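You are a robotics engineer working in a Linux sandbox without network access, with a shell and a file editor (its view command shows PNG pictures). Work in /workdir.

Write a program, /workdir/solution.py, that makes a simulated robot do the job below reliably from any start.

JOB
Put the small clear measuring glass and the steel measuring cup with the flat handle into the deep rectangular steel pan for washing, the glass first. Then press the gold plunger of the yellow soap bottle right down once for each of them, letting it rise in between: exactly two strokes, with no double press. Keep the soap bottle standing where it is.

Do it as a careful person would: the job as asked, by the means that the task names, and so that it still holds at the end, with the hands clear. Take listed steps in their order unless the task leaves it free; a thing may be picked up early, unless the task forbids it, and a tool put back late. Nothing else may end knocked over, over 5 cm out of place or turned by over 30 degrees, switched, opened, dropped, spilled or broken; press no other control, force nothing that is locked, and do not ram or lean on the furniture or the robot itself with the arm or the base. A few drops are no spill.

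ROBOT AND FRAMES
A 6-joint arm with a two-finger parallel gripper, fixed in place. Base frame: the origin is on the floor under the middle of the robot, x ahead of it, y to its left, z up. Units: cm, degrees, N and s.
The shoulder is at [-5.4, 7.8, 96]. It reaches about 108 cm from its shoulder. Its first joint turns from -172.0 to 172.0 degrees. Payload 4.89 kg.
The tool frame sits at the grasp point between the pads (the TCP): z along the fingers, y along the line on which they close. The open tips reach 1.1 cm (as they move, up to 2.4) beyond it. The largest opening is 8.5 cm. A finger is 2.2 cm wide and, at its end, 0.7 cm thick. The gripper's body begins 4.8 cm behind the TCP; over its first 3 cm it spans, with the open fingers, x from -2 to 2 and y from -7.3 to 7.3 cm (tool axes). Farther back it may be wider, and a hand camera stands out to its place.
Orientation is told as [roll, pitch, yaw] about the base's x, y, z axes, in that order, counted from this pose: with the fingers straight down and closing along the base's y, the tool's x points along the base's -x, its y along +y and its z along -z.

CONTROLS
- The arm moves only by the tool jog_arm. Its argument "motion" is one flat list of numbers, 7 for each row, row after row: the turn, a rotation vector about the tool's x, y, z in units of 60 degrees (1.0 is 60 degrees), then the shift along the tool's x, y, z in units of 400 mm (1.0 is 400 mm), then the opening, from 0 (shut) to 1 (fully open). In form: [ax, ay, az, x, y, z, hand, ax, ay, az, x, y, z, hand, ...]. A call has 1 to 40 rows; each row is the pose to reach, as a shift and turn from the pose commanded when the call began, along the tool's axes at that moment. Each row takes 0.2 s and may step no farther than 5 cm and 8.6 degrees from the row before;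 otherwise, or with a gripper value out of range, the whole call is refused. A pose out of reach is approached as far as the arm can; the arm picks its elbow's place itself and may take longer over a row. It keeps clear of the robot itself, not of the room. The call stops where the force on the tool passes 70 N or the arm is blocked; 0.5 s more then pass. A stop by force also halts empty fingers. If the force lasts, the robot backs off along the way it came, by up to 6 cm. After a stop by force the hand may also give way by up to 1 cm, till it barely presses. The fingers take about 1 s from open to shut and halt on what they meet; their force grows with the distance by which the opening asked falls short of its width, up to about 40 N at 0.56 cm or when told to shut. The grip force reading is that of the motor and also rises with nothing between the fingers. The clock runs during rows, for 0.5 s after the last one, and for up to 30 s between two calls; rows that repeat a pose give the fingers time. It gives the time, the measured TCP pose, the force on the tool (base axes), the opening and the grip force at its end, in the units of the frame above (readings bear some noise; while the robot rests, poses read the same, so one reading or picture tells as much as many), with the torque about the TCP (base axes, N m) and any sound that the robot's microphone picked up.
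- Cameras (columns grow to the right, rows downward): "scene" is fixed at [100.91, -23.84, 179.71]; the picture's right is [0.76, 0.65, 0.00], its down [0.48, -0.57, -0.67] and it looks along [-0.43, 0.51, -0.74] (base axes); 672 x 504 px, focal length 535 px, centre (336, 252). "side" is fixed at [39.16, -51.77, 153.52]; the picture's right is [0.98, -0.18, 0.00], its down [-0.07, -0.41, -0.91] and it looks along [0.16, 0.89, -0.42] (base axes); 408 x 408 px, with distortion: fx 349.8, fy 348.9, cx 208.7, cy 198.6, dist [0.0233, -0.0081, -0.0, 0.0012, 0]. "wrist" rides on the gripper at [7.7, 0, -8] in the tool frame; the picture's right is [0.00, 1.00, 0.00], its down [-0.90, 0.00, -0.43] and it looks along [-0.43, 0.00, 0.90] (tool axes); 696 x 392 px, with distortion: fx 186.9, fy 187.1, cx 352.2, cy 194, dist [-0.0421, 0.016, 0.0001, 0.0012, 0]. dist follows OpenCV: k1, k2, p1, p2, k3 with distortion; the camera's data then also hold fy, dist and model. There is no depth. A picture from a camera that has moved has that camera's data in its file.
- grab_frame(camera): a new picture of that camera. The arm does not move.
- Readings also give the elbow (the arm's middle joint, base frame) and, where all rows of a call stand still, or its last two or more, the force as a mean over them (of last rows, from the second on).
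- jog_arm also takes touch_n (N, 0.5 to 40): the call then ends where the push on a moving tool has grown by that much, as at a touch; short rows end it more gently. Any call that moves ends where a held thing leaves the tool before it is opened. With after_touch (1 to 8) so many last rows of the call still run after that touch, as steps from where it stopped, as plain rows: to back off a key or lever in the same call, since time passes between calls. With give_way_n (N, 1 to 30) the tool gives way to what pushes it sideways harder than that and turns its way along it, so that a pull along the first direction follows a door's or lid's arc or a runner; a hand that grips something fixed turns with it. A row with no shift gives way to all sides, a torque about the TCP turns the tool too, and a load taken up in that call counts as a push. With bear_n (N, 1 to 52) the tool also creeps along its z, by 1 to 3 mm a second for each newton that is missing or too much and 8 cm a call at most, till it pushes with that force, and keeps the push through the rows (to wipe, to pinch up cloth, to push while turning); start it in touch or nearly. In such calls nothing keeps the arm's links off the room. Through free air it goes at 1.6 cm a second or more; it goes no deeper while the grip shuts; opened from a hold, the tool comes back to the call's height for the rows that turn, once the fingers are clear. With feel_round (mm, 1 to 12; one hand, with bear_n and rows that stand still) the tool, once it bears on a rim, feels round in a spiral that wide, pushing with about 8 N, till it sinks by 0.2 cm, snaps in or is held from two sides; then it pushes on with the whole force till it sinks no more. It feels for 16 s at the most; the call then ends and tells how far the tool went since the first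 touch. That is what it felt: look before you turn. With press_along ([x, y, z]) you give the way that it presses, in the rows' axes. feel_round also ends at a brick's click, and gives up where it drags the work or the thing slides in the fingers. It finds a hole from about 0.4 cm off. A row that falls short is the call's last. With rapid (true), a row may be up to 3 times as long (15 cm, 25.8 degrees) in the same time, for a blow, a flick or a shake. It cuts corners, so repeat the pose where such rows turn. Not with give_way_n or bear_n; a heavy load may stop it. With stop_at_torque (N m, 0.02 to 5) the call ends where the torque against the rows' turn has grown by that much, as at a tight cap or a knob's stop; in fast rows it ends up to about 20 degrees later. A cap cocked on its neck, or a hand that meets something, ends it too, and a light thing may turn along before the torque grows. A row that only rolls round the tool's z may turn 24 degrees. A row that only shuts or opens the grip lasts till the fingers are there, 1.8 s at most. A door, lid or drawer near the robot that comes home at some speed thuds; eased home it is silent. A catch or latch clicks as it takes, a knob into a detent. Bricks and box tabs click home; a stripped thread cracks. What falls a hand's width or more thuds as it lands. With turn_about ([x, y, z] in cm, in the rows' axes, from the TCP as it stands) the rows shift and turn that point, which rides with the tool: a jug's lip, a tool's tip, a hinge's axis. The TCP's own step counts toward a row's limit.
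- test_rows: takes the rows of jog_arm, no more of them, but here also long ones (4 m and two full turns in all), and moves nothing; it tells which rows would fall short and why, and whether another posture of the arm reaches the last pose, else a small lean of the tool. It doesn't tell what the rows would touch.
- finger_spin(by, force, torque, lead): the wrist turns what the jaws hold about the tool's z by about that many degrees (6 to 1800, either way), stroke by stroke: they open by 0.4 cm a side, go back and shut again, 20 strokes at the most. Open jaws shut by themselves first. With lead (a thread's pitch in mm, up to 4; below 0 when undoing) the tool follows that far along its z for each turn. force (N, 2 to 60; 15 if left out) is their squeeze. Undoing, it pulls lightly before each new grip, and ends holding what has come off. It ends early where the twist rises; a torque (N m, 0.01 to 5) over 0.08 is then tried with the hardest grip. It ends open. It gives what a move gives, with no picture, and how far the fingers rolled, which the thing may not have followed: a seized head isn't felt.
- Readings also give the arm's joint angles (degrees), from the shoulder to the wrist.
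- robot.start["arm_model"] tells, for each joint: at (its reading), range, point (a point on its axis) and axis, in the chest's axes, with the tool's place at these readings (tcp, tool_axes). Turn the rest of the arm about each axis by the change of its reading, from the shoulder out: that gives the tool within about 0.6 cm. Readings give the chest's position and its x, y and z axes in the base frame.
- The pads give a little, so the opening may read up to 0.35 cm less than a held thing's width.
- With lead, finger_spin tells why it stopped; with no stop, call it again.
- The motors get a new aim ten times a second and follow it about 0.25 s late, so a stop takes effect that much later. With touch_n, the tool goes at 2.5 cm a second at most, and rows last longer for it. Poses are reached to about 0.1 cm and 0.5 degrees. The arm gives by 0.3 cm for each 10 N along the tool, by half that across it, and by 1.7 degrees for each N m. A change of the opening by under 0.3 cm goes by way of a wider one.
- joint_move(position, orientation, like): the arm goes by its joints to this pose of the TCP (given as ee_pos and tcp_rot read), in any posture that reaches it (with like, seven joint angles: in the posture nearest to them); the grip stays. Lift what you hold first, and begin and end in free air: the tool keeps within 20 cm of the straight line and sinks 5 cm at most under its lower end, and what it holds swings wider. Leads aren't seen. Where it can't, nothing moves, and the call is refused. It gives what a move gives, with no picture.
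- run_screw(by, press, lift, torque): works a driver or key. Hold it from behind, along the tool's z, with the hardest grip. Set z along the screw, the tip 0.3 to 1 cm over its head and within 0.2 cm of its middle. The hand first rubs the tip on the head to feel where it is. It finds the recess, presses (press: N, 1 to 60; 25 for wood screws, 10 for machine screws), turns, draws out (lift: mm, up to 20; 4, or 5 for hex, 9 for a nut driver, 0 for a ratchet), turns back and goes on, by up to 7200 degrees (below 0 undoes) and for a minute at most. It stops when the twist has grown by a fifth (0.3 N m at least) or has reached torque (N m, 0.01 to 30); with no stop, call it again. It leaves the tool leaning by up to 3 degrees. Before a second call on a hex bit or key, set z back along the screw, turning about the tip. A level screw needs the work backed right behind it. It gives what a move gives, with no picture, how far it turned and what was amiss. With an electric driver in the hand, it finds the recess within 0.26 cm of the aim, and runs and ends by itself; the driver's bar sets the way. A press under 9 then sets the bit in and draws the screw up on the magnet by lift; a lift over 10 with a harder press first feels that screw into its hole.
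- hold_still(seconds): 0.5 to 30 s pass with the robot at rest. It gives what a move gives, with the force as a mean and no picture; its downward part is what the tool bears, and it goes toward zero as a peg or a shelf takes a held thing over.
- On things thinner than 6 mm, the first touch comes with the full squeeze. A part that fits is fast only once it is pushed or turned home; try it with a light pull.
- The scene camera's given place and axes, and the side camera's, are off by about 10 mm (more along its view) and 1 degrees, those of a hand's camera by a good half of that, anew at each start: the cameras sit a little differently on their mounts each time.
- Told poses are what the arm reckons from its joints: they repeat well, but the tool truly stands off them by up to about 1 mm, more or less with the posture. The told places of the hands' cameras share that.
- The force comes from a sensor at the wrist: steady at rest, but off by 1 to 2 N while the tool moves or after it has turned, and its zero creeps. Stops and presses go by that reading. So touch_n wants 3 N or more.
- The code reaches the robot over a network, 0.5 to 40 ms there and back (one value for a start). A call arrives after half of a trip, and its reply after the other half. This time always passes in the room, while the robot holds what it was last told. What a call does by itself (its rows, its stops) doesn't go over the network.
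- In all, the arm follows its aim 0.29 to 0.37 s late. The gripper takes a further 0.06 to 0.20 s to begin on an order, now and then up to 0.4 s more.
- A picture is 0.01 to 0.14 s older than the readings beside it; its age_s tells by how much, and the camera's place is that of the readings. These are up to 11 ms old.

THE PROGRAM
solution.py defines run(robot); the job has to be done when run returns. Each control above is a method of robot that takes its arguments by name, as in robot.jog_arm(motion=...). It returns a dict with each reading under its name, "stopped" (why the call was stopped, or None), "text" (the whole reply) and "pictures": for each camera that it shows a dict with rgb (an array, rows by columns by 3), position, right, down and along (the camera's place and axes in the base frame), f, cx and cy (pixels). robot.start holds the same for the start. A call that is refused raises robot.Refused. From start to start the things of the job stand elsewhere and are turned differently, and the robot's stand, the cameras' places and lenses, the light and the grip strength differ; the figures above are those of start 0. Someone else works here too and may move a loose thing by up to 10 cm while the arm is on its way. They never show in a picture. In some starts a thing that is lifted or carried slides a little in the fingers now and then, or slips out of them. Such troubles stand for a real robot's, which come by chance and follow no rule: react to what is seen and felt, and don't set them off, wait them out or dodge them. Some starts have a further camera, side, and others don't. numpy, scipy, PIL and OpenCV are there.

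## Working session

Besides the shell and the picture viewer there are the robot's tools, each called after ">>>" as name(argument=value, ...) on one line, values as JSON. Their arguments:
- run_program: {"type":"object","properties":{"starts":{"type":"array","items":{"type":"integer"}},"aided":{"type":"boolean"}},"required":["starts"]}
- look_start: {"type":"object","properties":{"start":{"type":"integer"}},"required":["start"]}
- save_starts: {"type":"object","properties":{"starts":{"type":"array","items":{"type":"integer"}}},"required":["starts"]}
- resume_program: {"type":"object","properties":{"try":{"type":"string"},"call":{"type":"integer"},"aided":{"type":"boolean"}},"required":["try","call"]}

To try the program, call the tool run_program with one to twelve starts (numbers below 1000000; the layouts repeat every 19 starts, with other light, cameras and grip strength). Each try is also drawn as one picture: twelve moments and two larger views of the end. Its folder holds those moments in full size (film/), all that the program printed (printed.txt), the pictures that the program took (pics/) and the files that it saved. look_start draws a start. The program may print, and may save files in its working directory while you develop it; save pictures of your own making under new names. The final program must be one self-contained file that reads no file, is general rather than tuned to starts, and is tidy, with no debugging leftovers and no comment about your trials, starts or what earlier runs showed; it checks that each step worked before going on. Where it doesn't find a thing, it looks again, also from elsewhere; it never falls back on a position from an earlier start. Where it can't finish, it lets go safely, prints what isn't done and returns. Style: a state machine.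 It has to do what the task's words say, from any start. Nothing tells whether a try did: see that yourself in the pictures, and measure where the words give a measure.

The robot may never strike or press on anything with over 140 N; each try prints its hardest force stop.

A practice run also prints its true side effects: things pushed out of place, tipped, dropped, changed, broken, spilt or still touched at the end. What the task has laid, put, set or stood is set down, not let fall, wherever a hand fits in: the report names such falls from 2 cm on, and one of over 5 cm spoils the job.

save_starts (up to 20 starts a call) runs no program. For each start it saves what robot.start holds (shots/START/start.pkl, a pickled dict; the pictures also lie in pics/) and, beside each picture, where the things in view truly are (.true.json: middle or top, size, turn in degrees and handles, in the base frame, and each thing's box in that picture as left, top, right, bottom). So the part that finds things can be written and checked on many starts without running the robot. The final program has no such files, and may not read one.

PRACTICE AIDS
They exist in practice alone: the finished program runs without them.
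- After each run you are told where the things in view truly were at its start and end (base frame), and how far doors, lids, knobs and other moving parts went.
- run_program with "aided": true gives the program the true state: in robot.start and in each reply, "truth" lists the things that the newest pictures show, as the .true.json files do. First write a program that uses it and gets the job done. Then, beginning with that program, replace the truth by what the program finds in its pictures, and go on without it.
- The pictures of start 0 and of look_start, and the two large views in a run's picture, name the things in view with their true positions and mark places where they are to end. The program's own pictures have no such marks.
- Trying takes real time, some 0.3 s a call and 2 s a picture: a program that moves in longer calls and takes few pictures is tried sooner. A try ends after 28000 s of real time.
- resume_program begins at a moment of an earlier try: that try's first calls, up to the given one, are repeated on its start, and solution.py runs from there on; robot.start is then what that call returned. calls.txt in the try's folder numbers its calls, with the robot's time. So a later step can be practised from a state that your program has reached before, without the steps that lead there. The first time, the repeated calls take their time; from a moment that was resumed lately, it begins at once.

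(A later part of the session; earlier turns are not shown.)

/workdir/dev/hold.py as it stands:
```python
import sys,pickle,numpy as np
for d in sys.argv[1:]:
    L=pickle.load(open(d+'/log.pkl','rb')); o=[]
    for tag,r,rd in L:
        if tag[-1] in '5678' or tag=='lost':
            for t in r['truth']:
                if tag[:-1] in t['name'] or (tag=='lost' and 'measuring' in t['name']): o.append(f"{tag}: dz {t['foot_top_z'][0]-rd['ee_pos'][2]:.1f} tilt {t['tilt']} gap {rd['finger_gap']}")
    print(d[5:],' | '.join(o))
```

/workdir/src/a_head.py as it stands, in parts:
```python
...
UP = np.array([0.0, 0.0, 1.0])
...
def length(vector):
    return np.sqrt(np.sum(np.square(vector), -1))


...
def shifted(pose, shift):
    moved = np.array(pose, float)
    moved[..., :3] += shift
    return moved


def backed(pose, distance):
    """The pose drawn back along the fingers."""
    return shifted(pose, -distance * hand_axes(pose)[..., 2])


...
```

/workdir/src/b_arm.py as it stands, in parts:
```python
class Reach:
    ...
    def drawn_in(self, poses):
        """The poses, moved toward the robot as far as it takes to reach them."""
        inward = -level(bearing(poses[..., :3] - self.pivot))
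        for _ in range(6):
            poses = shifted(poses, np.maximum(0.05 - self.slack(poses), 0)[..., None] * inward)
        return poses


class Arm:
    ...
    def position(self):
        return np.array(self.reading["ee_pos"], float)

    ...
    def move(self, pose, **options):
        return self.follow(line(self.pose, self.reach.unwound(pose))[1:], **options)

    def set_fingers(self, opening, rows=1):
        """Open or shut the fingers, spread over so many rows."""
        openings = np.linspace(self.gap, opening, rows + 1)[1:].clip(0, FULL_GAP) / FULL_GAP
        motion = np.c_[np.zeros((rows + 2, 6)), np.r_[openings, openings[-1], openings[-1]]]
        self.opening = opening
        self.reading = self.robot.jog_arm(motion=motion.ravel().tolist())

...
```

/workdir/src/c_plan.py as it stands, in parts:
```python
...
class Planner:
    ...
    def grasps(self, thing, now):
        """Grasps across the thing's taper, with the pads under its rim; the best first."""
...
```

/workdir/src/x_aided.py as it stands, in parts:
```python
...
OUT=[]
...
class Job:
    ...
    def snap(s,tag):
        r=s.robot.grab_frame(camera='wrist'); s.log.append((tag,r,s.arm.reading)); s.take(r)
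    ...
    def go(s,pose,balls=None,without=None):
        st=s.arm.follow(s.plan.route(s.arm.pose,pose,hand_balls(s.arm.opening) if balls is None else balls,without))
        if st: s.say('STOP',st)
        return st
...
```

View /workdir/pics/a.png

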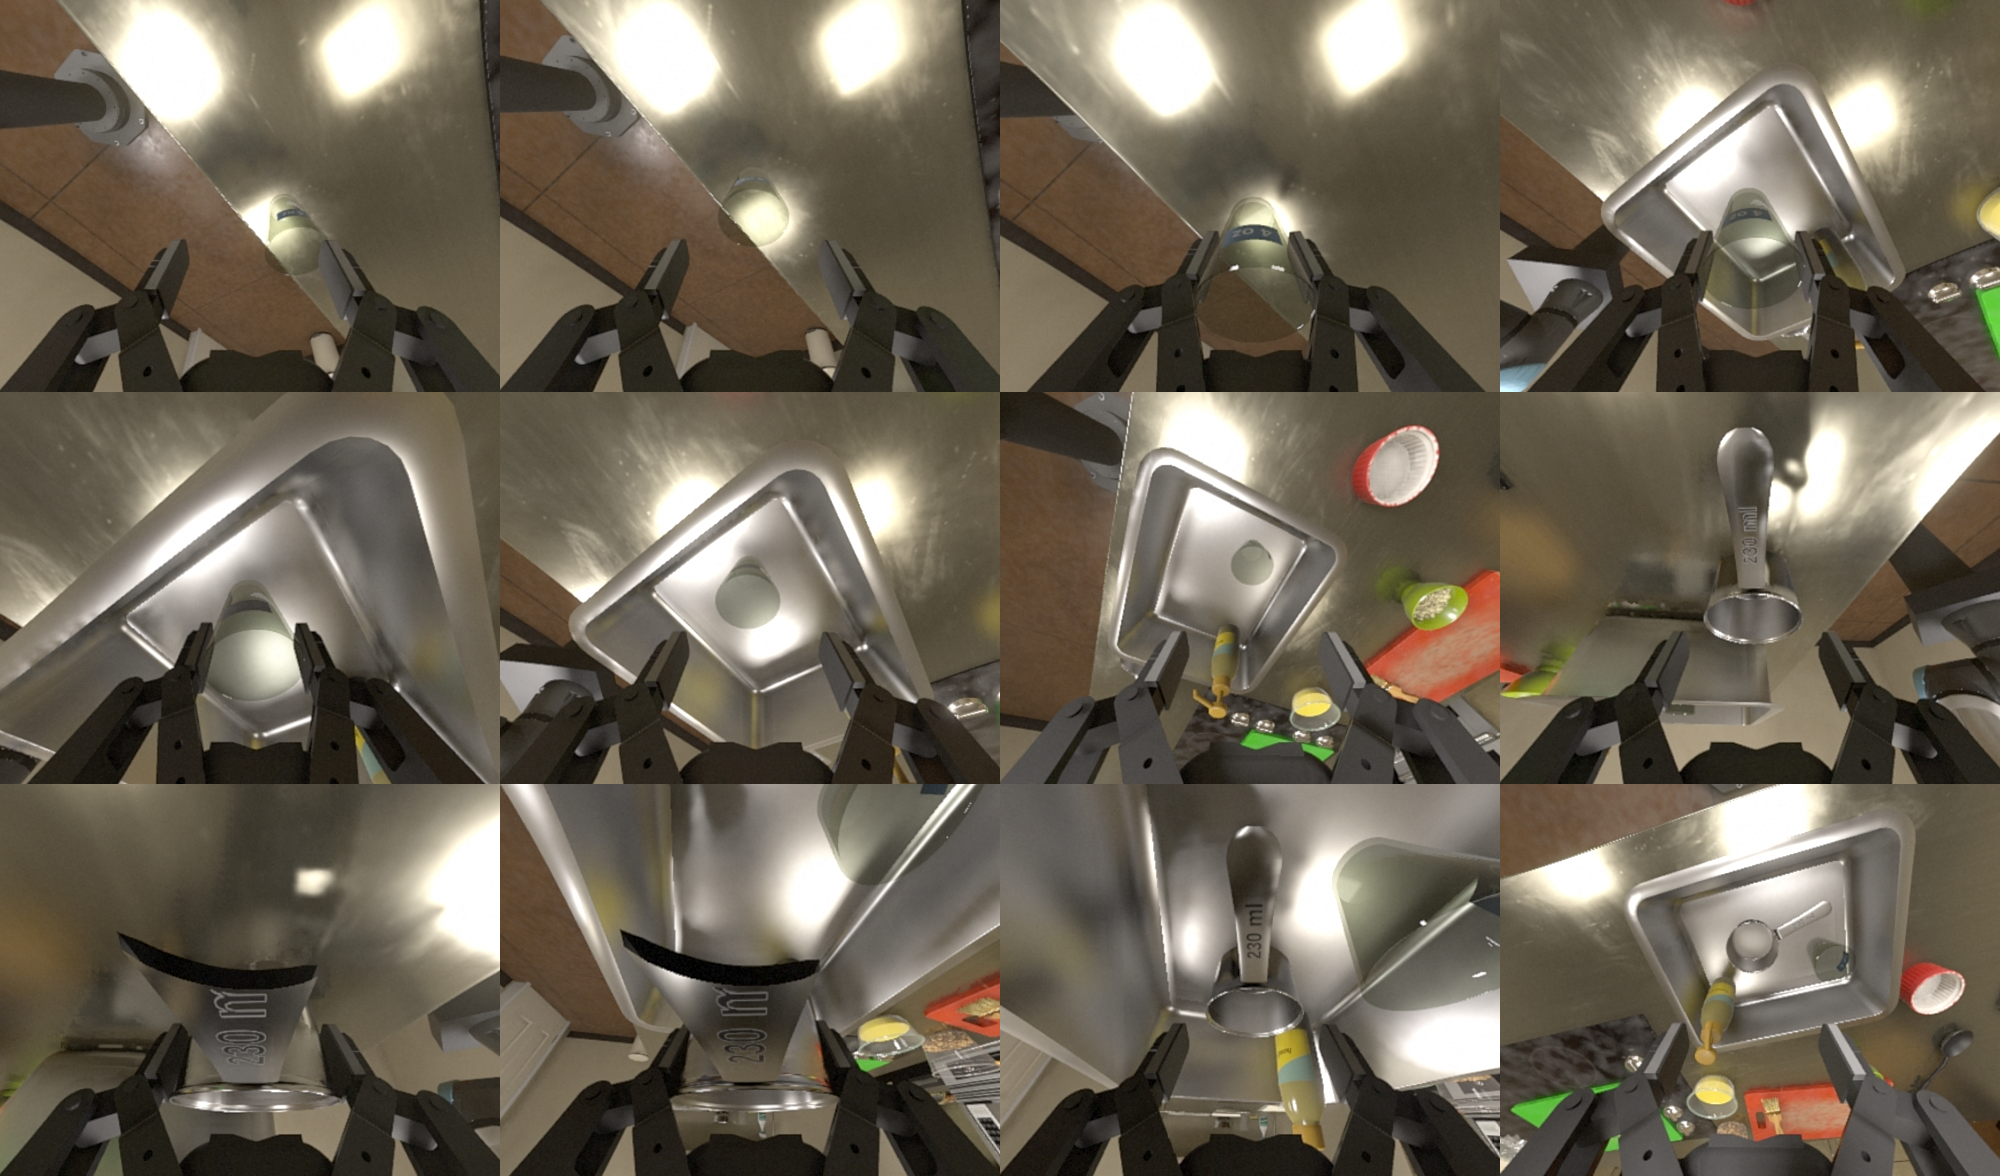

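```bash
cd /workdir; python3 dev/hold.py runs/004_* runs/005_* | sed -E 's/(glass|cup)/\1/g; s/ dz//g; s/ tilt / t/g; s/ gap / g/g; s/glass/G/g; s/cup/C/g' | cut -c1-220; grep -E '^(lift|weight)' runs/006_*/out.txt | cut -c1-120
```

```text
004_start0 G5: -6.1 t0 g5.74 | G6: -6.1 t0 g5.74 | G7: -6.0 t0 g5.74 | G8: -5.9 t0 g5.62 | C5: -4.8 t3 g0.44 | C6: -5.2 t5 g0.44 | C7: -6.6 t5 g0.44 | C8: -6.5 t4 g0.44
004_start3 G5: -6.0 t0 g5.63 | G6: -6.1 t0 g5.63 | G7: -5.7 t0 g5.52 | G8: -5.7 t0 g5.52 | C5: -4.8 t2 g0.53 | C6: -5.3 t6 g0.53 | C7: -5.8 t5 g0.53 | C8: -5.7 t4 g0.53
004_start7 G5: -6.1 t0 g5.63 | G6: -6.0 t0 g5.63 | G7: -6.1 t0 g5.63 | G8: -6.0 t0 g5.63 | C5: -4.9 t3 g0.56 | C6: -5.6 t5 g0.56 | C7: -5.8 t5 g0.52 | C8: -5.7 t4 g0.52
005_start20 G5: -6.1 t0 g5.64 | G6: -6.0 t0 g5.64 | G7: -6.1 t0 g5.64 | G8: -6.1 t0 g5.64 | C5: -4.7 t2 g0.56 | C6: -5.1 t4 g0.52
005_start21 G5: -6.1 t0 g5.68 | G6: -6.1 t0 g5.68 | G7: -5.6 t0 g5.48 | G8: -5.7 t0 g5.48 | C5: -4.8 t3 g0.56 | C6: -5.1 t5 g0.53 | C7: -24.4 t85 g0.0 | lost: -20.6 t0 g0.0 | lost: -24.5 t85 g0.0 | lost: -25.7 t0 g8.51 |
005_start22 G5: -6.1 t0 g5.65 | G6: -6.0 t0 g5.65 | G7: -6.1 t1 g5.65 | G8: -6.0 t0 g5.65 | C5: -4.8 t3 g0.55 | C6: -5.2 t5 g0.53 | C7: -5.5 t5 g0.53 | C8: -5.2 t4 g0.53
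005_start23 G5: -6.1 t0 g5.73 | G6: -6.1 t1 g5.73 | G7: -6.1 t0 g5.73 | G8: -6.1 t0 g5.73 | C5: -4.8 t3 g0.51 | C6: -5.3 t6 g0.51 | C7: -5.1 t5 g0.51 | C8: -5.1 t4 g0.51
005_start24 G5: -6.0 t0 g5.72 | G6: -6.0 t0 g5.72 | G7: -6.0 t0 g5.72 | G8: -6.0 t0 g5.72 | C5: -4.8 t3 g0.56 | C6: -5.3 t5 g0.52 | C7: -6.0 t5 g0.48 | C8: -5.9 t4 g0.48
005_start25 G5: -6.2 t0 g5.72 | G6: -6.1 t0 g5.72 | G7: -5.5 t0 g5.55 | G8: -5.5 t0 g5.55 | C5: -4.8 t2 g0.53 | C6: -5.2 t5 g0.47 | C7: -19.4 t0 g0.0 | lost: -19.1 t0 g0.0 | lost: -19.5 t0 g0.0 | lost: -24.1 t0 g8.53 | l
005_start26 G5: -6.0 t0 g5.63 | G6: -6.1 t1 g5.63 | G7: -6.0 t0 g5.63 | G8: -6.0 t0 g5.63 | C5: -4.5 t0 g0.73 | C6: -6.5 t7 g0.56 | C7: -6.2 t6 g0.56 | C8: -6.2 t6 g0.56
005_start27 G5: -6.1 t0 g5.72 | G6: -6.1 t1 g5.72 | G7: -6.1 t0 g5.72 | G8: -6.0 t0 g5.72 | C5: -4.8 t3 g0.56 | C6: -5.1 t5 g0.56 | C7: -5.1 t5 g0.56 | C8: -5.0 t4 g0.56
005_start28 G5: -6.1 t0 g5.67 | G6: -6.1 t0 g5.67 | G7: -6.1 t0 g5.67 | G8: -6.1 t0 g5.67 | C5: -4.8 t2 g0.56 | C6: -5.2 t5 g0.53 | C7: -5.1 t5 g0.53 | C8: -5.1 t4 g0.53
005_start29 G5: -6.0 t0 g5.72 | G6: -6.0 t0 g5.72 | G7: -6.0 t1 g5.72 | G8: -6.0 t0 g5.72 | C5: -4.8 t3 g0.56 | C6: -5.2 t5 g0.52 | C7: -5.1 t5 g0.52 | C8: -5.1 t4 g0.52
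runs/006_start0/out.txt:lift 63.3 [ 85.8   1.4 101.7  99.7  -0. ] F [-0.1, 0.1, -1.1] gap 5.7 8.3  
runs/006_start0/out.txt:weight 0.6000000000000001
runs/006_start0/out.txt:lift 100.8 [ 68.1  28.4  98.3 319.6 -24. ] F [-0.2, -0.2, -0.9] gap 7.73 38.5  
runs/006_start0/out.txt:weight 0.19999999999999996
runs/006_start21/out.txt:lift 52.7 [ 89.5   4.2 101.8 110.2  -0. ] F [0.2, -0.7, 0.0] gap 5.61 30.2  
runs/006_start21/out.txt:weight 0.5
runs/006_start21/out.txt:lift 102.7 [ 69.2  35.   98.3 270.2   0.4] F [0.8, 0.3, -1.0] gap 7.89 29.5  
runs/006_start21/out.txt:weight 1.3
runs/006_start25/out.txt:lift 61.9 [ 83.8  -0.3 101.8 109.7   0.2] F [0.1, -0.2, -0.8] gap 5.65 24.6  
runs/006_start25/out.txt:weight 1.2000000000000002
runs/006_start25/out.txt:lift 104.2 [ 60.4  31.6  98.3 200.    8. ] F [-0.1, 0.8, -1.0] gap 7.88 26.0  
runs/006_start25/out.txt:weight 1.4
```

```bash
cd /workdir; cat src/a_head.py src/b_arm.py src/c_plan.py src/x_aided.py > solution.py; cat >> solution.py <<'EOF'
def run(robot):
    j=Job(robot); a=j.arm; P=j.plan
    def tr(kind):
        j.snap('x'); t=[t for t in j.log[-1][1]['truth'] if kind in t['name']][0]; return f"dz {t['foot_top_z'][0]-a.position[2]:.1f} t{t['tilt']} g{a.gap} f{a.reading['grasp_force']}"
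    try:
        for kind,hs in (('glass',(5.8,4.8,5.3,6.2,5.8,4.8,5.3)),('cup',(2.3,1.9,2.7,2.3))):
            for h in hs:
                for k in range(3):
                    th=j.things[kind]; P.GRIP_HEIGHT[kind]=h; g=P.grasps(th,a.pose)[0]
                    j.go(backed(g,7)); j.snap('x')
                    if length(j.things[kind].at-th.at)<0.2: break
                a.move(g); a.set_fingers(0,6); o=[tr(kind)]
                st=a.move(shifted(g,2*UP)); o.append(tr(kind))
                st=st or a.move(a.reach.drawn_in(shifted(g,9*UP))); o.append(tr(kind))
                st=st or a.move(shifted(g,4*UP))
                st=st or a.move(shifted(g,-1*UP),touch_n=4); o.append(tr(kind))
                a.set_fingers(8.5,6); a.move(backed(a.pose,7)); j.snap('x')
                OUT.append(f"{kind} {h} lean {g[4]} "+' | '.join(o)+' '+str(st)[:45][17:])
    finally: open('out.txt','w').write('\n'.join(OUT))
EOF
```

```text
(no output)
```

>>> run_program(starts=[0,21,33], aided=true)

```text
start 0: the program ran to its end; ended at 188 s after 175 calls; force stops 0; side effects: none; picture: runs/007_start0/film.png
truly, at the start (base frame, cm): measuring glass middle [81.5, 3.9, 98.2], turned -167.0 degrees; steel pan middle [58.2, 50.7, 99.0], turned -45.0 degrees; measuring cup middle [71.5, 25.7, 96.6], turned -38.0 degrees; soap pump middle [69.1, 47.2, 110.8], slid to -0.0 (shut 0.0, open 1.2)
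truly, at the end (base frame, cm): measuring glass middle [81.7, 4.3, 98.2], turned -166.0 degrees; steel pan middle [57.5, 51.7, 99.0], turned -47.0 degrees; measuring cup middle [68.4, 28.8, 96.6], turned -24.0 degrees; soap pump middle [68.2, 49.0, 110.8], slid to -0.0 (shut 0.0, open 1.2); soap bottle middle [69.0, 49.3, 101.3], turned -48.0 degrees; front right hob knob middle [99.5, 38.5, 95.6], turned to 0.0 degrees (shut 0.0, open 240.0); front left hob knob middle [105.3, 44.0, 95.6], turned to 0.0 degrees (shut 0.0, open 240.0); butter dish middle [98.7, 59.2, 96.8], turned -45.0 degrees
truly, parts that move: soap pump slides from 0 (shut) to 12 (open) mm: -0 at the start, -0 to -0 on the way, -0 at the end; front right hob knob turns from 0 (shut) to 240 (open) degrees: 0 at the start, 0 to 0 on the way, 0 at the end; front left hob knob turns from 0 (shut) to 240 (open) degrees: 0 at the start, 0 to 0 on the way, 0 at the end

start 21: the program ran to its end; ended at 171 s after 163 calls; force stops 0; side effects: none; picture: runs/007_start21/film.png
truly, at the start (base frame, cm): measuring glass middle [89.5, 4.1, 98.2], turned -65.0 degrees; steel pan middle [48.3, 53.5, 99.0], turned -45.0 degrees; measuring cup middle [72.1, 26.1, 96.6], turned -76.0 degrees; soap pump middle [59.2, 50.1, 110.8], slid to -0.0 (shut 0.0, open 1.2)
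truly, at the end (base frame, cm): measuring glass middle [89.5, 5.2, 98.2], turned -66.0 degrees; steel pan middle [48.3, 53.5, 99.0], turned -45.0 degrees; measuring cup middle [70.9, 30.3, 96.6], turned -80.0 degrees; soap pump middle [59.2, 50.1, 110.8], slid to -0.0 (shut 0.0, open 1.2); soap bottle middle [59.9, 50.4, 101.3], turned -45.0 degrees; front right hob knob middle [96.0, 35.0, 95.6], turned to 0.0 degrees (shut 0.0, open 240.0); front left hob knob middle [101.7, 40.5, 95.6], turned to 0.0 degrees (shut 0.0, open 240.0); butter dish middle [95.1, 55.7, 96.8], turned -45.0 degrees; rear left hob knob middle [111.0, 49.7, 95.6], turned to 0.0 degrees (shut 0.0, open 240.0)
truly, parts that move: soap pump slides from 0 (shut) to 12 (open) mm: -0 at the start, -0 to -0 on the way, -0 at the end; front right hob knob turns from 0 (shut) to 240 (open) degrees: 0 at the start, 0 to 0 on the way, 0 at the end; front left hob knob turns from 0 (shut) to 240 (open) degrees: 0 at the start, 0 to 0 on the way, 0 at the end; rear left hob knob turns from 0 (shut) to 240 (open) degrees: 0 at the start, 0 to 0 on the way, 0 at the end

start 33: the program ran to its end; ended at 183 s after 166 calls; force stops 0; side effects: none; picture: runs/007_start33/film.png
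truly, at the start (base frame, cm): measuring glass middle [84.4, 5.3, 98.2], turned 111.0 degrees; steel pan middle [65.2, 43.7, 99.0], turned -45.0 degrees; measuring cup middle [86.6, 25.5, 96.6], turned 45.0 degrees; soap pump middle [76.1, 40.3, 110.8], slid to -0.0 (shut 0.0, open 1.2)
truly, at the end (base frame, cm): measuring glass middle [84.5, 5.2, 98.2], turned 111.0 degrees; steel pan middle [65.2, 43.7, 99.0], turned -45.0 degrees; measuring cup middle [86.6, 25.4, 96.6], turned 46.0 degrees; soap pump middle [76.1, 40.3, 110.8], slid to -0.0 (shut 0.0, open 1.2); soap bottle middle [76.8, 40.5, 101.3], turned -45.0 degrees; front right hob knob middle [99.5, 38.5, 95.6], turned to 0.0 degrees (shut 0.0, open 240.0); front left hob knob middle [105.3, 44.0, 95.6], turned to 0.0 degrees (shut 0.0, open 240.0); butter dish middle [98.7, 59.2, 96.8], turned -45.0 degrees; rear left hob knob middle [114.5, 53.2, 95.6], turned to 0.0 degrees (shut 0.0, open 240.0)
truly, parts that move: soap pump slides from 0 (shut) to 12 (open) mm: -0 at the start, -0 to -0 on the way, -0 at the end; front right hob knob turns from 0 (shut) to 240 (open) degrees: 0 at the start, 0 to 0 on the way, 0 at the end; front left hob knob turns from 0 (shut) to 240 (open) degrees: 0 at the start, 0 to 0 on the way, 0 at the end; rear left hob knob turns from 0 (shut) to 240 (open) degrees: 0 at the start, 0 to 0 on the way, 0 at the end
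```

```bash
cd /workdir; for f in runs/007_*; do echo $f; grep -v truth $f/out.txt; done
```

```text
runs/007_start0
glass 5.8 lean 0.0 dz -33.5 t0 g0.0 f32.1 | dz -33.5 t0 g0.0 f31.9 | dz -33.5 t0 g0.0 f32.0 | dz -33.5 t0 g0.0 f31.6 
glass 4.8 lean 0.0 dz -4.9 t0 g5.99 f33.3 | dz -5.0 t0 g5.99 f33.2 | dz -5.0 t1 g5.99 f32.9 | dz -5.0 t0 g5.99 f32.7  the force on the tool chang
glass 5.3 lean 0.0 dz -5.3 t0 g5.59 f36.0 | dz -5.3 t1 g5.59 f35.9 | dz -5.3 t0 g5.59 f35.9 | dz -5.3 t0 g5.59 f35.1  the force on the tool chang
glass 6.2 lean 0.0 dz -6.2 t0 g5.77 f36.9 | dz -6.1 t0 g5.77 f37.2 | dz -6.2 t0 g5.77 f37.3 | dz -6.1 t0 g5.77 f36.5  the force on the tool chang
glass 5.8 lean 0.0 dz -5.8 t0 g5.62 f36.5 | dz -5.8 t0 g5.62 f37.1 | dz -5.8 t0 g5.62 f37.2 | dz -5.7 t0 g5.62 f36.6  the force on the tool chang
glass 4.8 lean 0.0 dz -4.9 t0 g6.07 f33.9 | dz -4.9 t0 g6.03 f33.9 | dz -4.9 t0 g6.03 f33.8 | dz -5.0 t0 g6.03 f32.9  the force on the tool chang
glass 5.3 lean 0.0 dz -5.3 t0 g5.62 f36.2 | dz -5.3 t0 g5.62 f36.1 | dz -5.3 t0 g5.62 f36.0 | dz -5.3 t0 g5.62 f36.0  the force on the tool chang
cup 2.3 lean -16.0 dz -2.2 t0 g7.88 f38.1 | dz -2.2 t0 g7.88 f38.0 | dz -13.4 t47 g7.84 f29.2 | dz -11.1 t28 g7.81 f37.9  the force on the tool chang
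cup 1.9 lean 40.0 dz -2.3 t1 g7.62 f34.0 | dz -2.4 t1 g7.62 f33.6 | dz -2.1 t1 g7.62 f32.6 | dz -2.2 t0 g7.62 f33.0  the force on the tool chang
cup 2.7 lean 32.0 dz -2.7 t0 g7.77 f37.9 | dz -2.8 t0 g7.77 f38.1 | dz -3.1 t6 g7.77 f37.6 | dz -3.0 t4 g7.77 f37.8  the force on the tool chang
cup 2.3 lean 32.0 dz -2.3 t0 g7.81 f38.6 | dz -2.5 t1 g7.81 f38.3 | dz -3.0 t10 g7.81 f37.6 | dz -2.8 t6 g7.73 f35.0  the force on the tool chang
runs/007_start21
glass 5.8 lean 0.0 dz -5.6 t0 g5.64 f27.7 | dz -5.4 t0 g5.54 f27.4 | dz -5.5 t0 g5.54 f27.1 | dz -5.4 t0 g5.54 f27.4  the force on the tool chang
glass 4.8 lean 0.0 dz -4.8 t0 g6.17 f24.3 | dz -4.8 t0 g6.17 f24.1 | dz -4.9 t0 g6.17 f23.9 | dz -4.8 t0 g6.17 f23.9  the force on the tool chang
glass 5.3 lean 0.0 dz -5.3 t0 g5.61 f27.8 | dz -5.4 t0 g5.61 f27.2 | dz -5.3 t1 g5.61 f27.3 | dz -5.4 t0 g5.61 f27.5  the force on the tool chang
glass 6.2 lean -8.0 dz -6.2 t0 g5.78 f27.5 | dz -6.2 t1 g5.78 f27.9 | dz -6.1 t0 g5.78 f27.3 | dz -6.2 t0 g5.78 f28.0  the force on the tool chang
glass 5.8 lean 0.0 dz -5.7 t0 g5.64 f27.7 | dz -5.8 t0 g5.64 f28.2 | dz -5.7 t0 g5.64 f28.4 | dz -5.7 t0 g5.64 f27.7  the force on the tool chang
glass 4.8 lean 0.0 dz -4.9 t0 g6.04 f24.0 | dz -4.9 t1 g6.04 f24.3 | dz -13.9 t0 g0.0 f25.4 | dz -13.9 t0 g0.0 f25.4  the held thing left the too
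glass 5.3 lean 0.0 dz -5.3 t0 g5.68 f26.6 | dz -5.3 t1 g5.68 f26.9 | dz -5.3 t0 g5.68 f27.3 | dz -5.3 t0 g5.68 f27.2  the force on the tool chang
cup 2.3 lean 0.0 dz -2.3 t0 g7.79 f30.0 | dz -2.3 t0 g7.79 f29.2 | dz -2.5 t1 g7.79 f29.9 | dz -2.3 t0 g7.79 f29.1  the force on the tool chang
cup 1.9 lean 0.0 dz -2.0 t0 g7.79 f28.7 | dz -2.1 t0 g7.79 f28.0 | dz -11.0 t0 g0.0 f7.5 | dz -11.0 t0 g0.0 f7.5  the held thing left the too
cup 2.7 lean 0.0 dz -2.7 t0 g7.75 f29.3 | dz -2.8 t1 g7.75 f29.4 | dz -2.7 t0 g7.75 f29.2 | dz -2.2 t0 g7.69 f27.9  the force on the tool chang
cup 2.3 lean 0.0 dz -2.3 t0 g7.69 f29.6 | dz -2.3 t0 g7.69 f29.4 | dz -2.4 t1 g7.69 f29.9 | dz -2.2 t0 g7.69 f29.4  the force on the tool chang
runs/007_start33
glass 5.8 lean 0.0 dz -5.8 t0 g5.64 f23.6 | dz -5.7 t0 g5.64 f24.4 | dz -5.7 t0 g5.64 f24.2 | dz -5.7 t0 g5.64 f23.8  the force on the tool chang
glass 4.8 lean 0.0 dz -4.9 t0 g6.0 f21.3 | dz -4.9 t0 g6.0 f21.3 | dz -4.9 t0 g6.0 f20.3 | dz -4.9 t0 g6.0 f21.6  the force on the tool chang
glass 5.3 lean 0.0 dz -5.2 t0 g5.68 f23.2 | dz -5.3 t0 g5.68 f23.6 | dz -5.3 t0 g5.64 f23.0 | dz -5.3 t0 g5.64 f22.9  the force on the tool chang
glass 6.2 lean 0.0 dz -6.2 t0 g5.76 f23.3 | dz -6.1 t0 g5.76 f24.5 | dz -6.2 t0 g5.76 f23.9 | dz -6.1 t0 g5.76 f24.0  the force on the tool chang
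glass 5.8 lean 0.0 dz -5.8 t0 g5.64 f24.1 | dz -5.8 t1 g5.64 f24.1 | dz -5.7 t0 g5.64 f24.1 | dz -5.7 t0 g5.64 f23.4  the force on the tool chang
glass 4.8 lean 0.0 dz -4.9 t0 g6.0 f21.2 | dz -4.9 t0 g6.0 f20.7 | dz -4.9 t0 g6.0 f20.9 | dz -4.9 t0 g5.96 f20.8  the force on the tool chang
glass 5.3 lean 0.0 dz -5.4 t0 g5.56 f23.4 | dz -5.5 t1 g5.56 f23.5 | dz -5.4 t0 g5.56 f23.2 | dz -5.4 t0 g5.56 f23.0  the force on the tool chang
cup 2.3 lean 0.0 dz -2.3 t0 g7.8 f25.7 | dz -2.3 t0 g7.8 f24.9 | dz -2.2 t0 g7.8 f25.5 | dz -2.3 t0 g7.8 f25.1  the force on the tool chang
cup 1.9 lean 0.0 dz -2.0 t0 g7.8 f24.6 | dz -2.1 t1 g7.8 f24.9 | dz -1.9 t0 g7.8 f24.5 | dz -2.0 t0 g7.8 f24.6  the force on the tool chang
cup 2.7 lean 0.0 dz -2.7 t0 g7.84 f25.9 | dz -2.7 t0 g7.84 f26.1 | dz -2.9 t1 g7.84 f25.8 | dz -2.7 t0 g7.88 f25.9  the force on the tool chang
cup 2.3 lean 0.0 dz -2.3 t0 g7.8 f25.6 | dz -2.3 t1 g7.8 f26.3 | dz -2.4 t0 g7.8 f25.8 | dz -2.3 t0 g7.8 f25.9  the force on the tool chang
```

```bash
cd /workdir; head -22 runs/007_start0/calls.txt | tr '\n' ';'; echo; head -8 runs/007_start0/out.txt | cut -c1-200; for i in $(ls runs/007_start0/pics/*wrist.json | head -8); do cut -c1-50 $i; echo; done
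```

```text
1 0.8 s jog_arm;2 1.6 s jog_arm;3 1.6 s grab_frame;4 2.4 s jog_arm;5 3.2 s jog_arm;6 6.8 s jog_arm;7 6.8 s grab_frame;8 7.6 s jog_arm;9 8.4 s jog_arm;10 8.4 s grab_frame;11 9.2 s jog_arm;12 10.0 s jog_arm;13 10.0 s grab_frame;14 10.8 s jog_arm;15 11.6 s jog_arm;16 12.4 s jog_arm;17 13.2 s jog_arm;18 13.2 s grab_frame;19 16.8 s jog_arm;20 18.0 s jog_arm;21 18.0 s grab_frame;22 22.6 s jog_arm;
glass 5.8 lean 0.0 dz -33.5 t0 g0.0 f32.1 | dz -33.5 t0 g0.0 f31.9 | dz -33.5 t0 g0.0 f32.0 | dz -33.5 t0 g0.0 f31.6 
   truth glass [81.5  3.9 94. ] -> [81.5  4.  95.7] -167.0 tilt 0
   truth glass [81.5  4.  95.7] -> [ 81.5   4.  102.9] -167.0 tilt 1
   truth glass [ 81.5   4.  102.9] -> [81.6  4.  94. ] -167.0 tilt 0
glass 4.8 lean 0.0 dz -4.9 t0 g5.99 f33.3 | dz -5.0 t0 g5.99 f33.2 | dz -5.0 t1 g5.99 f32.9 | dz -5.0 t0 g5.99 f32.7  the force on the tool chang
   truth glass [81.6  4.1 94. ] -> [81.5  4.  96. ] -167.0 tilt 1
   truth glass [81.5  4.  96. ] -> [ 81.6   4.1 102.9] -167.0 tilt 0
   truth glass [ 81.6   4.1 102.9] -> [81.6  4.1 94. ] -167.0 tilt 0
{"position": [6.67, 35.94, 135.61], "right": [0.00

{"position": [7.35, 35.69, 135.4], "right": [0.000

{"position": [7.42, 35.59, 135.39], "right": [0.00

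{"position": [7.42, 35.59, 135.39], "right": [0.00

{"position": [7.42, 35.59, 135.4], "right": [0.000

{"position": [7.42, 35.59, 135.4], "right": [0.000

{"position": [7.34, 35.55, 142.41], "right": [0.00

{"position": [73.77, 3.8, 113.75], "right": [-0.0,
```

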